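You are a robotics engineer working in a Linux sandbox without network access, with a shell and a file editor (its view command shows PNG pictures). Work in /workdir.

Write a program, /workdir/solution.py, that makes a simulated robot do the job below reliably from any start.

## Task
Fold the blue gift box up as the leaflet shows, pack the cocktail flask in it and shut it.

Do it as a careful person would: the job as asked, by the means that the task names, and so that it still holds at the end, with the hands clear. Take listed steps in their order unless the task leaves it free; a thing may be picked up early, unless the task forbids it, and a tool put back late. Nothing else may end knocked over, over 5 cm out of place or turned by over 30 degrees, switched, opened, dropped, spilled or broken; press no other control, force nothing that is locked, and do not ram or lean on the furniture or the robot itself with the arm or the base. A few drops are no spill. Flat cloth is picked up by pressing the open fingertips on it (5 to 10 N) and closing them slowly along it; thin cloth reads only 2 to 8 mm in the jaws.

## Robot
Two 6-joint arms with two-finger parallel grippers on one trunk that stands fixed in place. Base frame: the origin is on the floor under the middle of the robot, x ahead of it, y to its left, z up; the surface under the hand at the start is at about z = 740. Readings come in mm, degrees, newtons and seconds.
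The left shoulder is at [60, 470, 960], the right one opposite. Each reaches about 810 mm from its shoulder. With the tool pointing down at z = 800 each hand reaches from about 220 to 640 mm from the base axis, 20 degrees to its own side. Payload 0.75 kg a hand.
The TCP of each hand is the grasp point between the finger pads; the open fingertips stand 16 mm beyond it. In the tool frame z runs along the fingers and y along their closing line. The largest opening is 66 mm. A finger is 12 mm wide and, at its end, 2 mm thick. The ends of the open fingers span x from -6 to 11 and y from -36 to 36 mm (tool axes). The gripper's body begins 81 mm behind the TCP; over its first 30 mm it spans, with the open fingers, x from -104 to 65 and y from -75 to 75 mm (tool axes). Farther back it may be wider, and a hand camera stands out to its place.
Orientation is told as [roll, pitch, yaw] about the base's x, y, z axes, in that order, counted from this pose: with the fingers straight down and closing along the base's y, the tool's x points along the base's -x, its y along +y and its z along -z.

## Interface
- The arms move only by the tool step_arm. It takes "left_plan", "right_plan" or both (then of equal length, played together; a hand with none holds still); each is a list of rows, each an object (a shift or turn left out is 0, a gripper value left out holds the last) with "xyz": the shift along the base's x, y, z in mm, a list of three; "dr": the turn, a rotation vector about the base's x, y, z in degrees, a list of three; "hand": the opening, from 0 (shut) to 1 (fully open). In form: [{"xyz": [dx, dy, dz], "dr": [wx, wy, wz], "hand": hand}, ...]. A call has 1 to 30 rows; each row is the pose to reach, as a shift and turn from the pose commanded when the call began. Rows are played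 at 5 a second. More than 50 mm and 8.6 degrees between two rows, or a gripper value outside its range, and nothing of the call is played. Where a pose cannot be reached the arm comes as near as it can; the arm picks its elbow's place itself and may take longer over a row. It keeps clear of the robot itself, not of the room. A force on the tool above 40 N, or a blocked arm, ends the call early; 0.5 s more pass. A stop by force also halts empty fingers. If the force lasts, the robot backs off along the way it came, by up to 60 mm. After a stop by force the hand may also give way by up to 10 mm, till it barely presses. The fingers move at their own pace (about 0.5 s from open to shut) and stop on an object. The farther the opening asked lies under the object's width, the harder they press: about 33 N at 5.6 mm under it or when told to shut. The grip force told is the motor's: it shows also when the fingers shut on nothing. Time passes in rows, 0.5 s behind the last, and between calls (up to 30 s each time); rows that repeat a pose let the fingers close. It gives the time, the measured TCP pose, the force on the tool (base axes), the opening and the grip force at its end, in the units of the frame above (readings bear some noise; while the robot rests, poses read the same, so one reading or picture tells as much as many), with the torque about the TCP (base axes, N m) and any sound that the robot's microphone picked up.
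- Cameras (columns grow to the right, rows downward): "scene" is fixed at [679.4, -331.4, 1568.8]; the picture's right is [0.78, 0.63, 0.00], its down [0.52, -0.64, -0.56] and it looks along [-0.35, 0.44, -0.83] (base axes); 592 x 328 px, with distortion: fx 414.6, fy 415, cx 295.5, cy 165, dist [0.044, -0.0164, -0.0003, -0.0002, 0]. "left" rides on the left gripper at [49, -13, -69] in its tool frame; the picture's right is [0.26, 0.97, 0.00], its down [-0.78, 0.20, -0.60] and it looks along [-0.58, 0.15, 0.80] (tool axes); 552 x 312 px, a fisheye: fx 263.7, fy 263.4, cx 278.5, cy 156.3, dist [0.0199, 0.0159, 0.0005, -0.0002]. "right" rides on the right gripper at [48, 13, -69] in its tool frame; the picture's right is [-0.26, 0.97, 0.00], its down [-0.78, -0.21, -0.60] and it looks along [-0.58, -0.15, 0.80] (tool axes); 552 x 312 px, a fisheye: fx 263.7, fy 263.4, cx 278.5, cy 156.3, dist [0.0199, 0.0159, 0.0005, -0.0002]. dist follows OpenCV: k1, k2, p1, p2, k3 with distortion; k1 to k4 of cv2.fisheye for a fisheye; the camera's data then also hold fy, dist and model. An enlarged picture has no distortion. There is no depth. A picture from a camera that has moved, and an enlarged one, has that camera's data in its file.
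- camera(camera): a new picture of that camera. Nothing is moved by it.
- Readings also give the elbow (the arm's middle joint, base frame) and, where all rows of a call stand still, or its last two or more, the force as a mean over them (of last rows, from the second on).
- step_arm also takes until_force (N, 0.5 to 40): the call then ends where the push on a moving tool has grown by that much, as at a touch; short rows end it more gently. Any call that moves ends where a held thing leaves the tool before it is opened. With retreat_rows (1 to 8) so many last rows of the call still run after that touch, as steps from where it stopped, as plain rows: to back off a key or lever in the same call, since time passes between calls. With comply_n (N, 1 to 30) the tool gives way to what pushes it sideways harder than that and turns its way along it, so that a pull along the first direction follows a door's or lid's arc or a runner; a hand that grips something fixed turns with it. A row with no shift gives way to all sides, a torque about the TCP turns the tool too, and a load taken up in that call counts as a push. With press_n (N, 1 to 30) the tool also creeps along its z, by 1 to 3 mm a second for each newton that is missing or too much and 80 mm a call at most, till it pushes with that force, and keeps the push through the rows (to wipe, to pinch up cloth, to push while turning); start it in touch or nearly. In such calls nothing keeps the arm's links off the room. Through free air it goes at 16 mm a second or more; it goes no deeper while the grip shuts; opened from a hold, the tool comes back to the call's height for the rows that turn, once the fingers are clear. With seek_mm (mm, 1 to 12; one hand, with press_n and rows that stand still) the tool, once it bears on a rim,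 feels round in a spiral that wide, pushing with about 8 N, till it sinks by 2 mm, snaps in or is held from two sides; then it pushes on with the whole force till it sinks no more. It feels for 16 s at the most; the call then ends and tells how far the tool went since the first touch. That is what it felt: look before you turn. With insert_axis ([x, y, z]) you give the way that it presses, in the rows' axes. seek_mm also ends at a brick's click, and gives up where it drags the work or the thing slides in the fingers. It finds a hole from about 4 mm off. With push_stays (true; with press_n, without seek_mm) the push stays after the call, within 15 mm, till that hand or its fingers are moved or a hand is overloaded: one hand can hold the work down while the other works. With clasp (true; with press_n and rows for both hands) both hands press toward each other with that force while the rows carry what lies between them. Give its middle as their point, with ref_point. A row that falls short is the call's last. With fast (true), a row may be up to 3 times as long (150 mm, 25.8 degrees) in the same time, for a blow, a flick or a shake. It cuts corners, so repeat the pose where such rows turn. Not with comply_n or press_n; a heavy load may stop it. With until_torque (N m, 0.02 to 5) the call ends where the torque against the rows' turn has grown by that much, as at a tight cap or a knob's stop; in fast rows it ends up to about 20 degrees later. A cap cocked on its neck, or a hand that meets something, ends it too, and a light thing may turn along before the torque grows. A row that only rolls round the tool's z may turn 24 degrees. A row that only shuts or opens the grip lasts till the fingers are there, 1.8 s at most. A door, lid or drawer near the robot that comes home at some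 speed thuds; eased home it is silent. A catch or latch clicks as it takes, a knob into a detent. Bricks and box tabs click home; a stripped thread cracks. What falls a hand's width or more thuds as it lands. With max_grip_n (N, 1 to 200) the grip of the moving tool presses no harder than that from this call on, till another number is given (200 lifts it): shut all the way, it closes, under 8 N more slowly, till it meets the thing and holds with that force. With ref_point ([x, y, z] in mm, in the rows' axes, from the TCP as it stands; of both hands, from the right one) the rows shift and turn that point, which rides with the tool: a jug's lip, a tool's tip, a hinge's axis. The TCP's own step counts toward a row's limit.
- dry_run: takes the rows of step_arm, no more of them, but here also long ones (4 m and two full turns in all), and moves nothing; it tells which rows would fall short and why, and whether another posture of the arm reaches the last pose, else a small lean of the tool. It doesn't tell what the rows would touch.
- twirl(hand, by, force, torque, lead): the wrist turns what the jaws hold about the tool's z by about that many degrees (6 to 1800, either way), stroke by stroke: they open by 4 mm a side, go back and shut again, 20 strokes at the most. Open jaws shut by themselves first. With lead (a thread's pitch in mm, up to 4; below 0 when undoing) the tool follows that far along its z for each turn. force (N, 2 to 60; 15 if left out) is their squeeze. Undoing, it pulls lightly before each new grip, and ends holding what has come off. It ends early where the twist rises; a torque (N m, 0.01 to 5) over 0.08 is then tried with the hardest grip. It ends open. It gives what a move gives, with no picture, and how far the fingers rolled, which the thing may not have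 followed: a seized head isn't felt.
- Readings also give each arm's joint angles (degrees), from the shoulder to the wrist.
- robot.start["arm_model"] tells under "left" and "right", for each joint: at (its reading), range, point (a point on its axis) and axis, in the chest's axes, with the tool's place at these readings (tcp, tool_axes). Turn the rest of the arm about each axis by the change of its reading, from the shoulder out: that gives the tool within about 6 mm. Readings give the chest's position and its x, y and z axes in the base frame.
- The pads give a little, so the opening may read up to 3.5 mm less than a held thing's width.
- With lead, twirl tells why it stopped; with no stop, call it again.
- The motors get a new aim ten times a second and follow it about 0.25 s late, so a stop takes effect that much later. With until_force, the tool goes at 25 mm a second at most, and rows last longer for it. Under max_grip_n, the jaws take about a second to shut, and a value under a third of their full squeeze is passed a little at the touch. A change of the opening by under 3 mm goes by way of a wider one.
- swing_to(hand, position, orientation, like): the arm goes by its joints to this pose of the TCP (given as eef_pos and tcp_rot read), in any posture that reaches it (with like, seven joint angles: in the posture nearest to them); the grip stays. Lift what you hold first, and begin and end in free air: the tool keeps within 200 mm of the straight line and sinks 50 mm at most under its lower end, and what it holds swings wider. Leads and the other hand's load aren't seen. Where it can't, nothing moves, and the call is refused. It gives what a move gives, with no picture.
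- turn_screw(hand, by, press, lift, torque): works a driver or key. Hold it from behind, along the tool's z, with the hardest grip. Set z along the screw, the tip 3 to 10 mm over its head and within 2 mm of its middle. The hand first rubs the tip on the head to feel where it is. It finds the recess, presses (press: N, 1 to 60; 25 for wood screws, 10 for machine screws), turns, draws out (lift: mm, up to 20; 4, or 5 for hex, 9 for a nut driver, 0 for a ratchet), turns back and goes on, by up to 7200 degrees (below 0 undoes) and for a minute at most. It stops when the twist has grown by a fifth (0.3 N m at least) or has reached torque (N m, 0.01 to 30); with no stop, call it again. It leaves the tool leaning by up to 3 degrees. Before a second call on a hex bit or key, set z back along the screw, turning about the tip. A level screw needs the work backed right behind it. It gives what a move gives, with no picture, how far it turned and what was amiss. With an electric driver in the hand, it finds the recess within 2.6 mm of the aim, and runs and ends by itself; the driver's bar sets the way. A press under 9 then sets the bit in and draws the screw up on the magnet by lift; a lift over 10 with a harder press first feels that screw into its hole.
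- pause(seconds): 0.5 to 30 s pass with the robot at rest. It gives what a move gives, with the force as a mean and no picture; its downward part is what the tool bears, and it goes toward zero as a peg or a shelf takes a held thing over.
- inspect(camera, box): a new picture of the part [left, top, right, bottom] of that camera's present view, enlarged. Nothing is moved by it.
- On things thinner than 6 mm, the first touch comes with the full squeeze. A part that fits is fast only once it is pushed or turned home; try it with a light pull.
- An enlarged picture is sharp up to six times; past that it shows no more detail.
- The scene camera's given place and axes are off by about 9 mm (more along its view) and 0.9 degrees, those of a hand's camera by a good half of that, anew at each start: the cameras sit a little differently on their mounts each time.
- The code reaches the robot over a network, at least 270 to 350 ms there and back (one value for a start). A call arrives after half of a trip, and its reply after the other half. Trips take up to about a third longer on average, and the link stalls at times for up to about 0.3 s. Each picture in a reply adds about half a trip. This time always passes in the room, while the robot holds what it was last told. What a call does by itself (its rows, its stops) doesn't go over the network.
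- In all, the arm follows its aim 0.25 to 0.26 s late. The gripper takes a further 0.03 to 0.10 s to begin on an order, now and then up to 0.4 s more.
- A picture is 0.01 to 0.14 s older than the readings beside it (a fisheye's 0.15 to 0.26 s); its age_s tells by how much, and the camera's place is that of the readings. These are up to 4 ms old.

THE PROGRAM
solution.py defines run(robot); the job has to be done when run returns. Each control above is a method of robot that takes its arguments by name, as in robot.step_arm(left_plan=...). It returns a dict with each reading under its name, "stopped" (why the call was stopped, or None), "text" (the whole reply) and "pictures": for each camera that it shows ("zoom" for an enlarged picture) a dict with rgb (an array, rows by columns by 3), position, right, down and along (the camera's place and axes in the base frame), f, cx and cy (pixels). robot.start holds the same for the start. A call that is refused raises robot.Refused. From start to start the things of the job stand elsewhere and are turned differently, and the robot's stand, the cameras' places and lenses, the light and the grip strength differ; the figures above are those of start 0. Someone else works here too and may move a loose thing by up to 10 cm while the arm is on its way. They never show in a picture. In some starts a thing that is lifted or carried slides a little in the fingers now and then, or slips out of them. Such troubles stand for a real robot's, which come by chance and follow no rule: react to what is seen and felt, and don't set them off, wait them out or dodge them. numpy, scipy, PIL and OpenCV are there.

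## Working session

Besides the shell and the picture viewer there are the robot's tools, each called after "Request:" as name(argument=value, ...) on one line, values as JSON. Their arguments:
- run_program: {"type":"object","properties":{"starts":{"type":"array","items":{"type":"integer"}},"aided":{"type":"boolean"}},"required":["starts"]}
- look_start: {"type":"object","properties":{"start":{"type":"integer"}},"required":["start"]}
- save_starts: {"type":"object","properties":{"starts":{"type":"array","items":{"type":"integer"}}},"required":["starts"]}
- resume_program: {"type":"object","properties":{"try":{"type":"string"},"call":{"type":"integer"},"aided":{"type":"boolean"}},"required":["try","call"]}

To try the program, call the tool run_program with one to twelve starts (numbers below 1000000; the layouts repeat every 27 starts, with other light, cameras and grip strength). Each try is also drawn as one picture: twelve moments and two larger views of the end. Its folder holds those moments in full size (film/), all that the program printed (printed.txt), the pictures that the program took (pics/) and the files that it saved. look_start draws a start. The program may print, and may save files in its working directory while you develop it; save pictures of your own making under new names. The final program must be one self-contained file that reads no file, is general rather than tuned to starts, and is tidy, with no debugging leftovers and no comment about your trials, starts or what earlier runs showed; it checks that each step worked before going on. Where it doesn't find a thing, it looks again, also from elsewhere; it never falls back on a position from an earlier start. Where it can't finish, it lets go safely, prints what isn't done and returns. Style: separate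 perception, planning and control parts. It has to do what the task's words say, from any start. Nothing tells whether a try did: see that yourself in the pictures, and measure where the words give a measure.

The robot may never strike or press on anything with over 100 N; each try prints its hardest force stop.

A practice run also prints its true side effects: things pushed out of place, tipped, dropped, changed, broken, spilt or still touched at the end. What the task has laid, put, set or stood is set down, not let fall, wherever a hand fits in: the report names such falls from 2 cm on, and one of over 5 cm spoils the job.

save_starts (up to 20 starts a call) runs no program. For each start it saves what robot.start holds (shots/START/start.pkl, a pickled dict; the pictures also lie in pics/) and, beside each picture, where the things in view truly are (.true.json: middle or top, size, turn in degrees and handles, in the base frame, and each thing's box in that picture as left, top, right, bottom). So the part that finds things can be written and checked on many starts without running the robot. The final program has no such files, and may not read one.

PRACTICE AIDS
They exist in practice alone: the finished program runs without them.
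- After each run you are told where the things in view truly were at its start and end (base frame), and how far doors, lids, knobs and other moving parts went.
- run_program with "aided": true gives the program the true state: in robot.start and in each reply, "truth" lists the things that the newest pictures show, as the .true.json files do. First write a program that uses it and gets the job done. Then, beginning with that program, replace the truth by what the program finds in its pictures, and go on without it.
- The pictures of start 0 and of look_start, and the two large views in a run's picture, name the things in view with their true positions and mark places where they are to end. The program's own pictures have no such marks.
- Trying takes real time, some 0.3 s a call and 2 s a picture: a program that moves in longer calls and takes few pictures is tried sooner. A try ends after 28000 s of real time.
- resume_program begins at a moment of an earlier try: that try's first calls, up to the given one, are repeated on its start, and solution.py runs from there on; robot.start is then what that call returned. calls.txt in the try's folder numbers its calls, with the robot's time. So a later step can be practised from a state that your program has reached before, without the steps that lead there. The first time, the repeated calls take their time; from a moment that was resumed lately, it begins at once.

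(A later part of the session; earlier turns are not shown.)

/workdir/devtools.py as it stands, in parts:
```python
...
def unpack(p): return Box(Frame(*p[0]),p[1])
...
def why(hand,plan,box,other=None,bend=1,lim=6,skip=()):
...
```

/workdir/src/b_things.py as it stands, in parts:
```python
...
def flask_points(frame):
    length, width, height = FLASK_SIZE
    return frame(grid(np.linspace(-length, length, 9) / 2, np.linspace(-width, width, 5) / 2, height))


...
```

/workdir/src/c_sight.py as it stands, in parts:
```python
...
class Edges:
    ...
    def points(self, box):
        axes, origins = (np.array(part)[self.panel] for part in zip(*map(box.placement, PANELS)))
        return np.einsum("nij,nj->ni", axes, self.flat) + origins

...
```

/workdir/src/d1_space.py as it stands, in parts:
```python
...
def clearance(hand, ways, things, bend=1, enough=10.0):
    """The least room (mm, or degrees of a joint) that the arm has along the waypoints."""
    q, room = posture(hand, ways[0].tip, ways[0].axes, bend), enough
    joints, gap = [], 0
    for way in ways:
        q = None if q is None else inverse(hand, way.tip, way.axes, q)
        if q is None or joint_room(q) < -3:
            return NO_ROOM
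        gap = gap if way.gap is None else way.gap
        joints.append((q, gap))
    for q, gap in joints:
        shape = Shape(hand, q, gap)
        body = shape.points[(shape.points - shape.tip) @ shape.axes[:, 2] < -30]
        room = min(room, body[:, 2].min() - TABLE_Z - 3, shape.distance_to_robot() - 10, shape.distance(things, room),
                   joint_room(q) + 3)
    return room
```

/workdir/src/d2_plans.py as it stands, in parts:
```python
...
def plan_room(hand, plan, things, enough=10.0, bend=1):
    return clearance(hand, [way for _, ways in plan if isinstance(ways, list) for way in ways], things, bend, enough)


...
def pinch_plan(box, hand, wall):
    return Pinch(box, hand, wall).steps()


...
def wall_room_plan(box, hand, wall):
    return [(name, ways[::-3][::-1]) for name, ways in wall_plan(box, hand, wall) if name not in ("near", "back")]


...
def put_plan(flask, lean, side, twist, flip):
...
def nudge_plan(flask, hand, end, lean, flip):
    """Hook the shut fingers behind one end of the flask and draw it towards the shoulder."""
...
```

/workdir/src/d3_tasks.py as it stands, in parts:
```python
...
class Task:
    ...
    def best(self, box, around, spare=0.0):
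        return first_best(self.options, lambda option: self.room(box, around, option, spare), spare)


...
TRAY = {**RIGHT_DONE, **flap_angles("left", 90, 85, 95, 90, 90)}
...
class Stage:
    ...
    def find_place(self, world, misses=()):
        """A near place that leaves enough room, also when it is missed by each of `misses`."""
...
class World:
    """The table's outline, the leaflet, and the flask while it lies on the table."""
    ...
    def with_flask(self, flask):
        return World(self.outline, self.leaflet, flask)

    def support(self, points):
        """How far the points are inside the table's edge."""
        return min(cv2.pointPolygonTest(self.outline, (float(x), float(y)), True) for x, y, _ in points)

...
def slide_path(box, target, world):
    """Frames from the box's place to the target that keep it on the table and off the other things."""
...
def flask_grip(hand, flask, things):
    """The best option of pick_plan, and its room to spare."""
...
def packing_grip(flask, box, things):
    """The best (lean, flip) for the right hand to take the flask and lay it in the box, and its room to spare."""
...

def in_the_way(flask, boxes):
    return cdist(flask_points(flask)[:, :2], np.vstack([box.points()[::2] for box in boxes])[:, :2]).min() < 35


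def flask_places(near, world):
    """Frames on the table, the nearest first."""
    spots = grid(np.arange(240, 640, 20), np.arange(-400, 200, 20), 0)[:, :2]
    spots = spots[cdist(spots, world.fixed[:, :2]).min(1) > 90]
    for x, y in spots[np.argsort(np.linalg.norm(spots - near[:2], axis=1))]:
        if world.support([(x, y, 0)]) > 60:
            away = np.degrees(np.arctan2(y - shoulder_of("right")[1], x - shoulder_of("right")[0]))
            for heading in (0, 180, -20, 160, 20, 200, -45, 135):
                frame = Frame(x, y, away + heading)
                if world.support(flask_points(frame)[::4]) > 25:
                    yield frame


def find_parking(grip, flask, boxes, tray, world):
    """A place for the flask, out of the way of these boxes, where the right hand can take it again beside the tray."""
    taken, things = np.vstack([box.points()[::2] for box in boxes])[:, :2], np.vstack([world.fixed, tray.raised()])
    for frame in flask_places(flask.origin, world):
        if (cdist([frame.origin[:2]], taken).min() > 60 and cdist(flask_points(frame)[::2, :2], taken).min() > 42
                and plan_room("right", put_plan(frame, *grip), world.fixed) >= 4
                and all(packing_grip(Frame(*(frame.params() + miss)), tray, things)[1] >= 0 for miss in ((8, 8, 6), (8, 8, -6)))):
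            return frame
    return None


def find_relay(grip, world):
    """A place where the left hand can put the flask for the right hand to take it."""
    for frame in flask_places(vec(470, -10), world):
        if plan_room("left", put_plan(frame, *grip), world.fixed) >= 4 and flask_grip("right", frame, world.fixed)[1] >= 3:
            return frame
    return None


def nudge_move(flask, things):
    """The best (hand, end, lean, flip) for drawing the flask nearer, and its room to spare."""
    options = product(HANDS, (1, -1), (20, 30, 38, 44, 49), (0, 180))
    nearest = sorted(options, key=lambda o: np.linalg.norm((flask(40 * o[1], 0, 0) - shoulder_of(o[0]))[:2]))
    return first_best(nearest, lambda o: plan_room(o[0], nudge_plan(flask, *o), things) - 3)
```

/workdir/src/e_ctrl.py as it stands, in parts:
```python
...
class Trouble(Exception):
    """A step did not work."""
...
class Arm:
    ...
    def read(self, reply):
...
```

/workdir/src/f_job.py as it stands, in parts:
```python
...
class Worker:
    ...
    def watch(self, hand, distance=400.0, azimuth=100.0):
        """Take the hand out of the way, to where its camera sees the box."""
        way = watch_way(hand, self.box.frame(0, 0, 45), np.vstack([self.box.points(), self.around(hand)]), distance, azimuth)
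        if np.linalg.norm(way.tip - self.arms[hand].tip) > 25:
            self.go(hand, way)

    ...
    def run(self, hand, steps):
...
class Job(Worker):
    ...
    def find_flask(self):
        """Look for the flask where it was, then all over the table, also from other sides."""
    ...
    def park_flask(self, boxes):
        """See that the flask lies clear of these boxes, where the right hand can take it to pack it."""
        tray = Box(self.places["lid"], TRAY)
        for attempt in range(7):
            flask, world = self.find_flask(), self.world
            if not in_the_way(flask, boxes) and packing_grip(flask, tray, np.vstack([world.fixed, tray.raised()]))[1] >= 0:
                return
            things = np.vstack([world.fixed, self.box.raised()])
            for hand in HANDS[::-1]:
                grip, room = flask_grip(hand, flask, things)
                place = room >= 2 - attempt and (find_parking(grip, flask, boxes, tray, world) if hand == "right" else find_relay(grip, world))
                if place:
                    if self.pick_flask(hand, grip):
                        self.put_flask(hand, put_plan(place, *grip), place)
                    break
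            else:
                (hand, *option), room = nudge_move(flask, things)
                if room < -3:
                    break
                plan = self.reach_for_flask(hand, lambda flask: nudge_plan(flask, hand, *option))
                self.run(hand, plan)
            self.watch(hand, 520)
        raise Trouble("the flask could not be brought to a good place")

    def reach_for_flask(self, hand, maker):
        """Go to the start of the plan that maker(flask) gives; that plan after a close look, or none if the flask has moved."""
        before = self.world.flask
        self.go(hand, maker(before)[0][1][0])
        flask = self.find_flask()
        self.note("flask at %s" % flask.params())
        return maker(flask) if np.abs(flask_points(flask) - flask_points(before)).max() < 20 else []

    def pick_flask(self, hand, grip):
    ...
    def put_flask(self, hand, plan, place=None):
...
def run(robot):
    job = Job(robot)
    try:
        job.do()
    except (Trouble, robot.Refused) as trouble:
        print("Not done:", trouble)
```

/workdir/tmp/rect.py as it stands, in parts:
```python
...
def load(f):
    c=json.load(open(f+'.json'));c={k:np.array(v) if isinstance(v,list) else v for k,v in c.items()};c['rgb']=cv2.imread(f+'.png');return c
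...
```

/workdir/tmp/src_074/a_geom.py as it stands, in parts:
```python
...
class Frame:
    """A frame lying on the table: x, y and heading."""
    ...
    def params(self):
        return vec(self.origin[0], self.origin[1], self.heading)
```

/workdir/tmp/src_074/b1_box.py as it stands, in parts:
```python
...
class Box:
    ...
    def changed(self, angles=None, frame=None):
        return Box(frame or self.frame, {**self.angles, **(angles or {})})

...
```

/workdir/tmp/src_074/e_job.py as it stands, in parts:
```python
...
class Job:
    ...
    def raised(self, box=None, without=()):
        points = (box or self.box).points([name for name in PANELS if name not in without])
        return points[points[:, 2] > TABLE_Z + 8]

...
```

```bash
cd /workdir; cat devtools.py dev.py solution.py mock.py; tail -30 /tmp/mock_start14/log.txt
```

```text
import os,time,traceback,io,copy
L,R='left','right'
def tangles(r): return {t['name'][14:]:t['now'] for t in r.get('truth',[]) if 'now' in t}
def tthing(r,n):
    for t in r.get('truth',[]):
        if t['name']==n: return t
MID={'base':(0,0),'back wall':(77,0),'front wall':(-76.8,0),'lid':(152.3,0),'tuck flap':(224.3,0)}
for _n,_s in SIDE.items():
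    for _k,_v in{'back ear':(75.6,107.15),'front ear':(-75.7,107.15),'inner wall':(0,170.9),'lid wing':(153.4,95.25),'outer wall':(0,114.05),'wall top':(0,142.9)}.items(): MID[_n+' '+_k]=(_v[0],_s*_v[1])
class TRUE: angles={};frame=None;tilt=0;flask=None;last={};out=None
def absorb(r):
    TRUE.angles.update(tangles(r));t=tthing(r,'blue gift box');f=tthing(r,'cocktail flask')
    if f: TRUE.flask=f
    if not t: return
    TRUE.frame=Frame(*t['centre'][:2],wrap(t['yaw']+90));TRUE.tilt=t['tilt']
    T={t['name'][14:] or 'base':t['centre'] for t in r['truth'] if t['name'].startswith('blue') and 'centre' in t}
    b0=Box(Frame(0,0,0),TRUE.angles);ks=[k for k in T if k in MID]
    if len(ks)<4 or TRUE.tilt>2: return
    a=np.array([b0.place(k,(*MID[k],1.5))[:2] for k in ks]);b=np.array([T[k][:2] for k in ks],float)
    th=np.angle(((b-b.mean(0))@[1,1j]*np.conj((a-a.mean(0))@[1,1j])).sum())
    TRUE.frame=Frame(*(b.mean(0)-rot_z(th)[:2,:2]@a.mean(0)),np.degrees(th))
def tbox(): return Box(TRUE.frame,TRUE.angles)
def abbr(k): return ''.join(w[0] for w in k.split())
_take=Rig.take
def _dtake(g,r):
    absorb(r);g.t=r.get('t',getattr(g,'t',0));g.ncalls=getattr(g,'ncalls',-1)+1;return _take(g,r)
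Rig.take=_dtake
def say(*a):
    if TRUE.out is None: TRUE.out=open('log.txt','a')
    print(*a,file=TRUE.out,flush=True)
def _note(j,t,h=None):
    g=j.rig;r=g.reply;F=TRUE.frame or j.box.frame;s=''
    if h: A=g.arms[h];s='%s %s e%s %.1f F%s g%.1f'%(h[0],F.local(A.tip).round(),F.local(A.tip)-F.local(A.goal[0]),np.linalg.norm(turn_of(A.pose[1]@A.goal[1].T)),(A.force@F.axes).round(),A.gap);s+=' Q%s'%np.degrees(A.q-A.q_goal).round() if np.abs(A.q-A.q_goal).max()>.1 else ''
    now={abbr(k):round(v) for k,v in TRUE.angles.items()};ch=[]
    if TRUE.frame: now.update(x=round(F.origin[0]),y=round(F.origin[1]),h=round(F.heading),t=TRUE.tilt)
        if abs(v-TRUE.last.get(k,0))>1: ch.append('%s=%d'%(k,v));TRUE.last[k]=v
    say('%d %s'%(g.ncalls,t),s,*ch,r.get('stopped') or '',*[l for l in r['text'].split('\n') if 'sound' in l or 'heard' in l or 'short' in l])
Worker.note=_note
_Shot=Shot.__init__
def _shot(s,camera,picture,arm=None):
    _Shot(s,camera,picture,arm);s.raw=dict(camera=camera,lens=s.view.lens,png=cv2.imencode('.png',picture['rgb'])[1],position=s.position,axes=s.axes,q=getattr(s,'q',None));s.view.raw=s.raw
Shot.__init__=_shot
def unraw(d):
    s=Shot(d['camera'],{**d['lens'],'rgb':cv2.imdecode(d['png'],1)});s.position,s.axes,s.q=d['position'],d['axes'],d['q'];s.view.rgb=cv2.imdecode(d['png'],1);return s
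def pack(b): return b.frame.params(),dict(b.angles)
def unpack(p): return Box(Frame(*p[0]),p[1])
def diff(a,b,names=()):
    d=a.frame.params()-b.frame.params();d[2]=wrap(d[2]);return '%s '%d+' '.join('%s%+.0f'%(abbr(k),a.angles[k]-b.angles[k]) for k in PANELS if k in names or abs(a.angles[k]-b.angles[k])>12)
MODE=dict(truth=True)
_views=Eyes.views
def _dviews(e,*a,**k):
    e.last=_views(e,*a,**k);return e.last
Eyes.views=_dviews
_find=Worker.find_box
def _dfind(j,guess,spread,doubts):
    t=time.process_time();mock=type(j.rig.robot).__name__=='Mock'
    if mock: return guess
    box=_find(j,guess,spread,doubts);T=tbox() if TRUE.frame else box
    pickle.dump(dict(shots=[v.raw for v in j.eyes.last],mounts=j.eyes.mounts.numbers,guess=pack(guess),spread=spread,doubts=doubts,true=pack(T),found=pack(box),tilt=TRUE.tilt,arms={h:(a.q+a.offset,a.gap) for h,a in j.arms.items()}),open('look_%03d.pkl'%j.rig.ncalls,'wb'))
    j.note('LOOK %s %s %.1fs'%(''.join(v.raw['camera'][0] for v in j.eyes.last),diff(box,T,doubts) if TRUE.frame else (box.frame.params(),{abbr(k):round(box.angles[k]) for k in doubts}),time.process_time()-t))
    return T if MODE['truth'] else box
Worker.find_box=_dfind
def _dcal(shots,box):
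    pickle.dump(dict(shots=[s.raw for s in shots],box=pack(box),true=TRUE.frame and pack(tbox())),open('cal.pkl','wb'))
    r=calibrate(shots,box)
    if TRUE.frame: say('free cal',diff(r[1],tbox()),r[2],r[0].numbers)
    return calibrate(shots,tbox(),(.1,.1,.05)) if MODE['truth'] else r
Job.calibrate=staticmethod(_dcal)
_ff=Job.find_flask
def _dff(j):
    if type(j.rig.robot).__name__=='Mock': return j.world.flask
    f=_ff(j);pickle.dump(dict(shots=[v.raw for v in j.eyes.last],mounts=j.eyes.mounts.numbers,true=TRUE.flask),open('flask_%03d.pkl'%j.rig.ncalls,'wb'))
    if TRUE.flask: d=f.params()-(*TRUE.flask['centre'][:2],TRUE.flask['yaw']);d[2]=wrap(d[2]);j.note('FLASK %s err %s'%(f.params(),d))
    return f
Job.find_flask=_dff
def state(j):
    return dict(arms={h:dict(vars(a)) for h,a in j.arms.items()},box=pack(j.box),held=j.held,places={k:p.params() for k,p in j.places.items()},mounts=j.eyes.mounts.numbers,first={k:s.raw for k,s in j.eyes.first.items()},
        world=(j.world.outline,j.world.leaflet.params(),j.world.flask and j.world.flask.params()),true=dict(TRUE.angles),n=j.rig.ncalls)
def checkpoint(name):
    f=getattr(Job,name)
    def g(j,*a):
        tag='_'.join([name,*[str(x) for x in a if isinstance(x,str)]])
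        if j.box: pickle.dump(state(j),open('ck_%03d_%s.pkl'%(j.rig.ncalls,tag),'wb'))
        say('== %s call %d t=%.0f'%(tag,j.rig.ncalls,j.rig.t));TRUE.stage=tag;return f(j,*a)
    setattr(Job,name,g)
for _n in 'survey clear_table raise_wall prepare_side raise_flap lock_sides pack_flask fold_wings shut_lid'.split(): checkpoint(_n)
def resume(robot,run,call):
    d=pickle.load(open(glob.glob('/workdir/runs/%s*/ck_%03d_*.pkl'%(run,call))[0],'rb'));j=Job.__new__(Job);TRUE.angles.update(d['true'])
    j.rig=Rig(robot);j.rig.ncalls=d['n'];j.arms,j.move=j.rig.arms,j.rig.move;j.eyes=Eyes.__new__(Eyes);j.eyes.rig=j.rig;j.eyes.mounts=Mounts(d['mounts']);j.eyes.first={k:unraw(v) for k,v in d['first'].items()}
    for h,a in j.arms.items(): vars(a).update(d['arms'][h])
    j.box,j.held,j.places=unpack(d['box']),d['held'],{k:Frame(*p) for k,p in d['places'].items()};w=d['world'];j.world=World(w[0],Frame(*w[1]),None if w[2] is None else Frame(*w[2]));return j
def attempt(f):
    t=time.time()
    try: f();r='DONE'
    except Exception as e: say(traceback.format_exc());r='%s: %s'%(type(e).__name__,e)
    say('END',r);print(getattr(TRUE,'stage',''),r,'%.0f s real'%(time.time()-t))
def why(hand,plan,box,other=None,bend=1,lim=6,skip=()):
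    q=None;gap=0
    for name,ways in plan:
        for w in ways if isinstance(ways,list) else []:
            q=posture(hand,w.tip,w.axes,bend) if q is None else inverse(hand,w.tip,w.axes,q)
            if q is None: print(name,'unreachable');continue
            gap=gap if w.gap is None else w.gap;sh=Shape(hand,q,gap);d={abbr(k):sh.distance((lambda p:p[p[:,2]>748])(box.points([k]))) for k in PANELS if not any(u in k for u in skip)}
            d['rob']=sh.distance_to_robot()-10;d['j']=joint_room(q)+3;d['tab']=sh.points[(sh.points-sh.tip)@sh.axes[:,2]<-30][:,2].min()-743
            if other: d['arm']=sh.distance_to_arm(other)
            if min(d.values())<lim: print('  ',name,{k:round(v) for k,v in d.items() if v<lim},np.degrees(q).round() if d['j']<lim else '')
import sys,pickle,glob
for _f in sorted(glob.glob('/workdir/src/*.py')): exec(compile(open(_f).read(),_f,'exec'))
np.set_printoptions(suppress=True,precision=1,linewidth=200)
exec(compile(open('/workdir/devtools.py').read(),'/workdir/devtools.py','exec'))
exec(open('/workdir/dev.py').read())
def run(robot):
    attempt(lambda:Job(robot).do())
# offline kinematic stand-in for the robot: python3 mock.py START [file]
import sys,pickle,json,os,copy,runpy
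exec(open('/workdir/dev.py').read())
class Mock:
    class Refused(Exception): pass
    def __init__(s,st,grip=None):
        d='/workdir/shots/%d/'%(st%27);s.start=pickle.load(open(d+'start.pkl','rb'))
        s.start['truth']=json.load(open(d+'pics/000_scene.true.json'))['things']
        s.a={h:Arm(h) for h in HANDS};s.t=0;s.n=0;s.trace=[]
        for a in s.a.values(): a.read(s.start);a.restart();a.hand_cmd=1
    def reply(s):
        r={'stopped':None,'text':'','t':s.t,'truth':s.start['truth'],'pictures':{}};s.n+=1
        for h,a in s.a.items():
            p,R=forward(h,a.q);q=np.degrees(a.q);q[[0,3,5]]*=-SIDE[h]
            r.update({h+'_eef_pos':p-16*R[:,2],h+'_tcp_rot':to_rpy(R),h+'_joint angles':np.insert(q,2,0),h+'_finger_gap':a.gap,h+'_ft_force':np.zeros(3),h+'_torque':np.zeros(3),h+'_finger_force':0})
        return r
    def go(s,a,p,R,near=None):
        q=inverse(a.hand,p,R,a.q if near is None else near)
        if q is None: print('MOCK: out of reach',a.hand,p);return
        q=q-a.sag(q);a.q=q-np.clip(q-a.q,-FRICTION,FRICTION)
    def step_arm(s,left_plan=None,right_plan=None,**k):
        n=len(left_plan or right_plan);assert n<=30
        last={h:(np.zeros(3),np.eye(3)) for h in HANDS};base={h:s.a[h].command for h in HANDS}
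        for i in range(n):
            for h,pl in zip(HANDS,(left_plan,right_plan)):
                if not pl: continue
                a=s.a[h];r=pl[i];d=np.array(r.get('xyz',(0.,0,0)));T=turn(r.get('dr',(0,0,0)));m=3 if k.get('fast') else 1
                if np.linalg.norm(d-last[h][0])>50*m or np.linalg.norm(turn_of(T@last[h][1].T))>8.6*m: raise s.Refused('row too long %s %d'%(h,i))
                last[h]=d,T;R=T@base[h][1];p=base[h][0]-16*base[h][1][:,2]+d+16*R[:,2]
                s.go(a,p,R);a.command=p,R
                if 'hand' in r:a.gap=66*r['hand']
            s.trace.append((s.n,{h:(a.q.copy(),a.gap) for h,a in s.a.items()}))
        s.t+=.2*n+.9;return s.reply()
    def swing_to(s,hand,position,orientation,like):
        a=s.a[hand];R=from_rpy(orientation);p=np.array(position)+16*R[:,2];q=np.radians(np.delete(like,2));q[[0,3,5]]*=-SIDE[hand]
        s.go(a,p,R,q);a.command=p,R;s.t+=2;return s.reply()
    def restore(s,g):
        for h,a in g.arms.items(): vars(s.a[h]).update(copy.deepcopy(vars(a)))
        if os.path.exists('/workdir/tmp/mockbox.txt'): s.setbox(*eval(open('/workdir/tmp/mockbox.txt').read()))
        g.reply=s.reply()
    def setbox(s,p,ang={}):
        s.ang={**getattr(s,'ang',{}),**ang};s.start['truth']=[dict(name='blue gift box',centre=[p[0],p[1],741],yaw=p[2]-90,tilt=0)]+[dict(name='blue gift box '+k,now=v) for k,v in s.ang.items()]
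    def pause(s,seconds): s.t+=seconds;return s.reply()
    def camera(s,camera,**k):
        r=s.reply();r['pictures']={camera:s.start['pictures'][camera],'zoom':s.start['pictures'][camera]};return r
    inspect=camera
if __name__=='__main__':
    st=int(sys.argv[1]);d='/tmp/mock_start%d'%st;os.system('rm -rf '+d);os.makedirs(d,exist_ok=True);os.chdir(d)
    m=Mock(st);truth=m.start['truth'];LEAF=pickle.load(open('/workdir/tmp/leaf.pkl','rb'));m.reply0=m.reply
    def rep():
        r=m.reply0();r['truth']=[];return r
    m.reply=rep;j=Job(m);B=tbox();TRUE.frame=None;TRUE.angles={}
    Job.calibrate=staticmethod(lambda shots,box:(Mounts(),B,1.0))
    def fw(j,views):
        f=TRUE.flask;ff=Frame(*f['centre'][:2],f['yaw']);turned=LEAF[st][2]>-70
        j.world=World(np.array([[[120,146]],[[800,-424]],[[800,620]],[[120,620]]] if turned else [[[190,-480]],[[800,-480]],[[800,620]],[[190,620]]],'f4'),Frame(*LEAF[st]),ff)
    Job.find_world=fw;Job.expect_grip=lambda *a:0;Job.has_flask=lambda *a:True;Job.flask_is_packed=lambda j:True
    _r=Worker.run
    def run_(j,hand,steps):
        _r(j,hand,steps);names=[n for n,_ in steps]
        if 'gripped' in names: j.arms[hand].gap=max(j.arms[hand].gap,2)
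        if 'shut' in names: j.rig.clicks+=1
        if 'drawn' in names and j.world.flask and hand=='left' and j.box.angles['back wall']<5: f=j.world.flask;j.world=j.world.with_flask(Frame(f.origin[0]-35,f.origin[1]+25,f.heading-45))
    Worker.run=run_
    attempt(j.do);print('MOCK %d: %d calls %.0f s'%(st,m.n,m.t))
76 flask at [ 571. -138.  176.]  
77 start r [ -80. -152.   77.] e[-0.   0.  -0.2] 0.0 F[0. 0. 0.] g0.0 
78 near r [ -76. -152.   32.] e[ 0. -0.  0.] 0.0 F[0. 0. 0.] g0.0 
79 down r [ -76. -152.   10.] e[-0.1  0.  -0.1] 0.0 F[0. 0. 0.] g0.0 
80 drawn r [-160. -143.    7.] e[-0.1  0.  -0.1] 0.0 F[0. 0. 0.] g0.0 
81 up r [-145. -145.   77.] e[-0.1 -0.  -0.1] 0.0 F[0. 0. 0.] g0.0 
83 flask at [ 571. -138.  176.]  
84 start r [ -80. -152.   77.] e[-0.   0.  -0.2] 0.0 F[0. 0. 0.] g0.0 
85 near r [ -76. -152.   32.] e[ 0. -0.  0.] 0.0 F[0. 0. 0.] g0.0 
86 down r [ -76. -152.   10.] e[-0.1  0.  -0.1] 0.0 F[0. 0. 0.] g0.0 
87 drawn r [-160. -143.    7.] e[-0.1  0.  -0.1] 0.0 F[0. 0. 0.] g0.0 
88 up r [-145. -145.   77.] e[-0.1 -0.  -0.1] 0.0 F[0. 0. 0.] g0.0 
Traceback (most recent call last):
  File "/workdir/devtools.py", line 95, in attempt
    try: f();r='DONE'
         ~^^
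  File "/workdir/src/f_job.py", line 127, in do
    self.clear_table()
    ~~~~~~~~~~~~~~~~^^
  File "/workdir/devtools.py", line 85, in g
    say('== %s call %d t=%.0f'%(tag,j.rig.ncalls,j.rig.t));TRUE.stage=tag;return f(j,*a)
                                                                                 ~^^^^^^
  File "/workdir/src/f_job.py", line 197, in clear_table
    self.park_flask(boxes)
    ~~~~~~~~~~~~~~~^^^^^^^
  File "/workdir/src/f_job.py", line 221, in park_flask
    raise Trouble("the flask could not be brought to a good place")
Trouble: the flask could not be brought to a good place

END Trouble: the flask could not be brought to a good place
```

```bash
cd /workdir; head -30 /tmp/mock_start14/log.txt | cut -c1-250; ls /tmp/mock_start14; cat > tmp/q1.py <<'E'
exec(open('/workdir/dev.py').read())
d=pickle.load(open(glob.glob('/tmp/mock_start14/ck_*clear_table*')[0],'rb'))
w=d['world'];world=World(w[0],Frame(*w[1]),Frame(*w[2]));box=unpack(d['box']);print(w,box.frame.params())
things=np.vstack([world.fixed,box.raised()])
for h in HANDS: print(h,flask_grip(h,world.flask,things))
empty=world.with_flask(None)
places={name: stage.find_place(empty, SLIDE_MISSES * ("wall" in name)) for name, stage in STAGES.items()}
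print({k:p.params() for k,p in places.items()})
boxes = [Box(place, STAGES[name].work[0][0]) for name, place in places.items()]
boxes += [b.changed(frame=frame) for b, stage in ((box, "back wall"), (boxes[0].changed(BACK_UP), "front wall")) for frame in slide_path(b, places[stage], empty)]
tray=Box(places['lid'],TRAY)
print(in_the_way(world.flask,boxes),packing_grip(world.flask,tray,np.vstack([world.fixed, tray.raised()])))
g=flask_grip('right',world.flask,things)[0]
p=find_parking(g,world.flask,boxes,tray,world);print(p and p.params())
E
OMP_NUM_THREADS=1 python3 tmp/q1.py
```

```text
== survey call 0 t=0
40 calibrated 1.00 [0. 0. 0. 0. 0. 0. 0. 0. 0. 0. 0. 0. 0. 0. 0. 0. 0. 0. 0. 0. 0. 0. 0. 0. 0. 0. 0. 0. 0. 0.]  
== clear_table call 40 t=90
40 places [array([332., 110.,  -1.]), array([435.,  77., -15.]), array([390.,  80.,   2.]), array([405.,  70.,   0.]), array([400.,  85.,   0.]), array([410.,  55.,   5.])]  
41 flask at [ 571. -138.  176.]  
42 start r [ -80. -152.   77.] e[-0.   0.  -0.2] 0.0 F[0. 0. 0.] g0.0 
43 near r [ -76. -152.   32.] e[ 0. -0.  0.] 0.0 F[0. 0. 0.] g0.0 
44 down r [ -76. -152.   10.] e[-0.1  0.  -0.1] 0.0 F[0. 0. 0.] g0.0 
45 drawn r [-160. -143.    7.] e[-0.1  0.  -0.1] 0.0 F[0. 0. 0.] g0.0 
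46 up r [-145. -145.   77.] e[-0.1 -0.  -0.1] 0.0 F[0. 0. 0.] g0.0 
48 flask at [ 571. -138.  176.]  
49 start r [ -80. -152.   77.] e[-0.   0.  -0.2] 0.0 F[0. 0. 0.] g0.0 
50 near r [ -76. -152.   32.] e[ 0. -0.  0.] 0.0 F[0. 0. 0.] g0.0 
51 down r [ -76. -152.   10.] e[-0.1  0.  -0.1] 0.0 F[0. 0. 0.] g0.0 
52 drawn r [-160. -143.    7.] e[-0.1  0.  -0.1] 0.0 F[0. 0. 0.] g0.0 
53 up r [-145. -145.   77.] e[-0.1 -0.  -0.1] 0.0 F[0. 0. 0.] g0.0 
55 flask at [ 571. -138.  176.]  
56 start r [ -80. -152.   77.] e[-0.   0.  -0.2] 0.0 F[0. 0. 0.] g0.0 
57 near r [ -76. -152.   32.] e[ 0. -0.  0.] 0.0 F[0. 0. 0.] g0.0 
58 down r [ -76. -152.   10.] e[-0.1  0.  -0.1] 0.0 F[0. 0. 0.] g0.0 
59 drawn r [-160. -143.    7.] e[-0.1  0.  -0.1] 0.0 F[0. 0. 0.] g0.0 
60 up r [-145. -145.   77.] e[-0.1 -0.  -0.1] 0.0 F[0. 0. 0.] g0.0 
62 flask at [ 571. -138.  176.]  
63 start r [ -80. -152.   77.] e[-0.   0.  -0.2] 0.0 F[0. 0. 0.] g0.0 
64 near r [ -76. -152.   32.] e[ 0. -0.  0.] 0.0 F[0. 0. 0.] g0.0 
65 down r [ -76. -152.   10.] e[-0.1  0.  -0.1] 0.0 F[0. 0. 0.] g0.0 
66 drawn r [-160. -143.    7.] e[-0.1  0.  -0.1] 0.0 F[0. 0. 0.] g0.0 
67 up r [-145. -145.   77.] e[-0.1 -0.  -0.1] 0.0 F[0. 0. 0.] g0.0 
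69 flask at [ 571. -138.  176.]  
70 start r [ -80. -152.   77.] e[-0.   0.  -0.2] 0.0 F[0. 0. 0.] g0.0 
ck_040_clear_table.pkl
log.txt
(array([[[ 120.,  146.]],

       [[ 800., -424.]],

       [[ 800.,  620.]],

       [[ 120.,  620.]]], dtype=float32), array([522.9, 438.6, -42. ]), array([ 571., -138.,  176.])) [423.   27.8  65.6]
left ((20, 0, 0, 0), -102.5)
right ((20, 0, 0, 0), 6.5)
{'back wall': array([332., 110.,  -1.]), 'front wall': array([435.,  77., -15.]), 'left flap': array([390.,  80.,   2.]), 'right flap': array([405.,  70.,   0.]), 'left roll': array([400.,  85.,   0.]), 'lid': array([410.,  55.,   5.])}
True ((20, 0), 3.0)
None
```

```bash
cd /workdir; cat > tmp/q2.py <<'E'
exec(open('/workdir/dev.py').read())
LEAF=pickle.load(open('/workdir/tmp/leaf.pkl','rb'))
world=World(np.array([[[190,-480]],[[800,-480]],[[800,620]],[[190,620]]],'f4'),Frame(*LEAF[5]))
for p in [(425,98,-15),(435,92,-15),(428,92,-15),(442,92,-15),(435,92,-12),(435,92,-18),(455,92,-15),(475,92,-15)]:
    print(p,[(round(t.best(Box(Frame(*p),a),world.points)[1],1)) for a,t in STAGES['front wall'].work])
b=Box(Frame(428,92,-15),BACK_UP)
why('left',wall_room_plan(b,'left','front'),b,bend=-1,skip=['left front ear'])
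why('left',pinch_plan(b,'left','front'),b,skip=['left front ear'])
E
OMP_NUM_THREADS=1 python3 tmp/q2.py
```

```text
(425, 98, -15) [-3.0, 0.0, 0.0, 0.0]
(435, 92, -15) [np.float64(-3.6), 0.0, 0.0, 0.0]
(428, 92, -15) [0.0, 0.0, 0.0, 0.0]
(442, 92, -15) [np.float64(-3.6), 0.0, 0.0, 0.0]
(435, 92, -12) [-4.2, 0.0, 0.0, 0.0]
(435, 92, -18) [np.float64(-3.6), np.float64(-0.1), 0.0, 0.0]
(455, 92, -15) [np.float64(-3.6), 0.0, 0.0, 0.0]
(475, 92, -15) [np.float64(-3.6), 0.0, 0.0, 0.0]
   start {'rob': 3} 
   in {'tab': 5} 
```

```bash
cd /workdir; cat >> tmp/q1.py <<'E'
img=np.full((1100,800,3),255,np.uint8)
def px(p): return (int(p[0]),int(620-p[1]))
cv2.polylines(img,[np.array([px(p[0]) for p in world.outline])],True,(0,0,0))
for b in boxes:
    for p in b.points()[::2]: cv2.circle(img,px(p),1,(255,120,0),-1)
for p in world.fixed: cv2.circle(img,px(p),1,(0,0,0),-1)
for p in flask_points(world.flask): cv2.circle(img,px(p),2,(0,160,0),-1)
taken=np.vstack([b.points()[::2] for b in boxes])[:,:2];th=np.vstack([world.fixed,tray.raised()])
seen={}
for f in flask_places(world.flask.origin,world):
    k=px(f.origin)
    a=cdist(flask_points(f)[::2,:2],taken).min()
    if a<20 or seen.get(k,0)==3: continue
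    s=1
    if plan_room('right',put_plan(f,*g),world.fixed)>=4:
        s=2
        if packing_grip(f,tray,th)[1]>=0: s=3;print(f.params(),round(a))
    seen[k]=max(seen.get(k,0),s)
for k,s in seen.items(): cv2.circle(img,k,5,[0,(200,200,200),(0,200,255),(0,0,255)][s],-1)
cv2.imwrite('/workdir/tmp/m.png',img)
E
OMP_NUM_THREADS=1 python3 tmp/q1.py | tail -20; cat >> tmp/q2.py <<'E'
print('--')
b=Box(Frame(440,92,-15),BACK_UP)
why('left',wall_room_plan(b,'left','front'),b,bend=-1,skip=['left front ear'])
E
OMP_NUM_THREADS=1 python3 tmp/q2.py | tail -5
```

```text
(array([[[ 120.,  146.]],

       [[ 800., -424.]],

       [[ 800.,  620.]],

       [[ 120.,  620.]]], dtype=float32), array([522.9, 438.6, -42. ]), array([ 571., -138.,  176.])) [423.   27.8  65.6]
left ((20, 0, 0, 0), -102.5)
right ((20, 0, 0, 0), 6.5)
{'back wall': array([332., 110.,  -1.]), 'front wall': array([435.,  77., -15.]), 'left flap': array([390.,  80.,   2.]), 'right flap': array([405.,  70.,   0.]), 'left roll': array([400.,  85.,   0.]), 'lid': array([410.,  55.,   5.])}
True ((20, 0), 3.0)
None
[ 600.  -140.   231.4] 25
[ 600.  -120.   212.9] 25
(475, 92, -15) [np.float64(-3.6), 0.0, 0.0, 0.0]
   start {'rob': 3} 
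   in {'tab': 5} 
--
   in {'tab': -1} 
```

View /workdir/tmp/m.png

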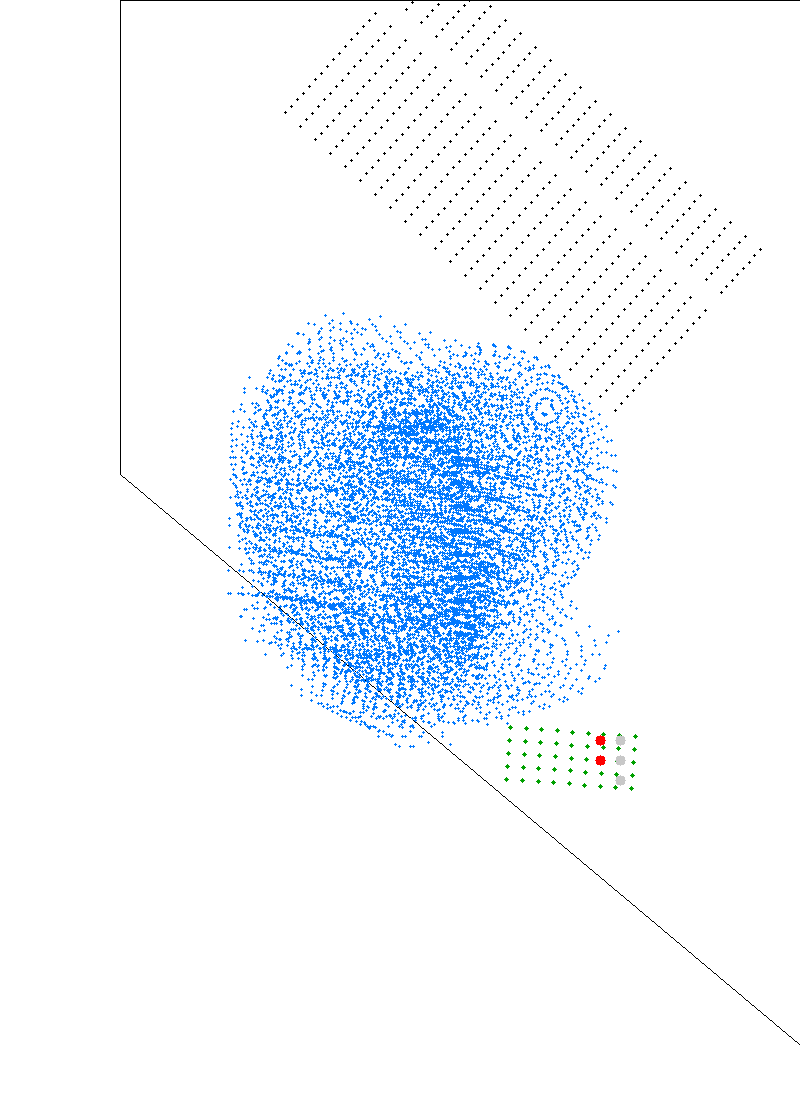

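```bash
cd /workdir; python3 - <<'E'
import re
def sub(f,a,b,n=1):
    s=open(f).read();assert a in s,(f,a);open(f,'w').write(s.replace(a,b) if n==0 else s.replace(a,b,n))
sub('src/d1_space.py','shape.axes[:, 2] < -30]','shape.axes[:, 2] < -31]')
sub('devtools.py','sh.axes[:,2]<-30]','sh.axes[:,2]<-31]')
sub('src/d3_tasks.py','''def in_the_way(flask, boxes):
    return cdist(flask_points(flask)[:, :2], np.vstack([box.points()[::2] for box in boxes])[:, :2]).min() < 35
''','''def ground_of(boxes):
    return np.vstack([box.points()[::2] for box in boxes])[:, :2]


def flask_margin(flask, ground):
    return cdist(flask_points(flask)[::2, :2], ground).min()
''')
sub('src/d3_tasks.py','''        if world.support([(x, y, 0)]) > 60:''','''        if world.support([(x, y, 0)]) > 45:''')
sub('src/d3_tasks.py','''flask_points(frame)[::4]) > 25:''','''flask_points(frame)[::4]) > 14:''')
sub('src/d3_tasks.py','''def find_parking(grip, flask, boxes, tray, world):
    """A place for the flask, out of the way of these boxes, where the right hand can take it again beside the tray."""
    taken, things = np.vstack([box.points()[::2] for box in boxes])[:, :2], np.vstack([world.fixed, tray.raised()])
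    for frame in flask_places(flask.origin, world):
        if (cdist([frame.origin[:2]], taken).min() > 60 and cdist(flask_points(frame)[::2, :2], taken).min() > 42
                and plan_room''','''def find_parking(grip, ground, margin, tray, world):
    """A place for the flask, a margin off this ground, where the right hand can take it again beside the tray."""
    things = np.vstack([world.fixed, tray.raised()])
    for frame in flask_places(world.flask.origin, world):
        if (cdist([frame.origin[:2]], ground).min() > margin + 20 and flask_margin(frame, ground) > margin
                and plan_room''')
s=open('src/f_job.py').read()
a=s.index('        tray = Box(self.places["lid"], TRAY)\n');b=s.index('    def reach_for_flask')
s=s[:a]+'''        tray, ground, margin = Box(self.places["lid"], TRAY), ground_of(boxes), 42.0
        for attempt in range(10):
            flask, world = self.find_flask(), self.world
            packable = packing_grip(flask, tray, np.vstack([world.fixed, tray.raised()]))[1] >= 0
            if packable and flask_margin(flask, ground) > margin - 9:
                return
            things = np.vstack([world.fixed, self.box.raised()])
            hand, (grip, room) = "right", flask_grip("right", flask, things)
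            if room >= 2 - attempt:
                place = find_parking(grip, ground, margin, tray, world)
                if place is None:
                    margin -= 12
                    continue
            else:
                hand, (grip, room) = "left", flask_grip("left", flask, things)
                place = room >= 2 - attempt and find_relay(grip, world)
            if not place:
                (hand, *option), room = nudge_move(flask, things)
                if room >= -3:
                    self.run(hand, self.reach_for_flask(hand, lambda flask: nudge_plan(flask, hand, *option)))
            elif self.pick_flask(hand, grip):
                self.put_flask(hand, put_plan(place, *grip), place)
            self.watch(hand, 520)
        raise Trouble("the flask could not be brought to a good place")

'''+s[b:]
open('src/f_job.py','w').write(s)
E
cat > tmp/sub.py <<'E'
def sub(f,a,b,n=1):
    f='/workdir/'+f;s=open(f).read();assert a in s,(f,a);open(f,'w').write(s.replace(a,b) if n==0 else s.replace(a,b,n))
def between(f,a,b,new):
    f='/workdir/'+f;s=open(f).read();i=s.index(a);k=s.index(b,i+1) if b else len(s);open(f,'w').write(s[:i]+new+s[k:])
E
export OMP_NUM_THREADS=1; (python3 mock.py 14 & python3 mock.py 5; wait); grep -h places /tmp/mock_start{14,5}/log.txt; grep -c "^.. down" /tmp/mock_start14/log.txt
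```

```text
shut_lid DONE 11 s real
MOCK 5: 328 calls 791 s
shut_lid DONE 22 s real
MOCK 14: 339 calls 808 s
40 places [array([332., 110.,  -1.]), array([445.,  62., -15.]), array([390.,  80.,   2.]), array([405.,  70.,   0.]), array([400.,  85.,   0.]), array([410.,  55.,   5.])]  
40 places [array([322.,  95.,   4.]), array([445.,  77., -15.]), array([410.,  95.,  -3.]), array([405.,  70.,   0.]), array([400.,  85.,   0.]), array([410.,  55.,   5.])]  
2
```

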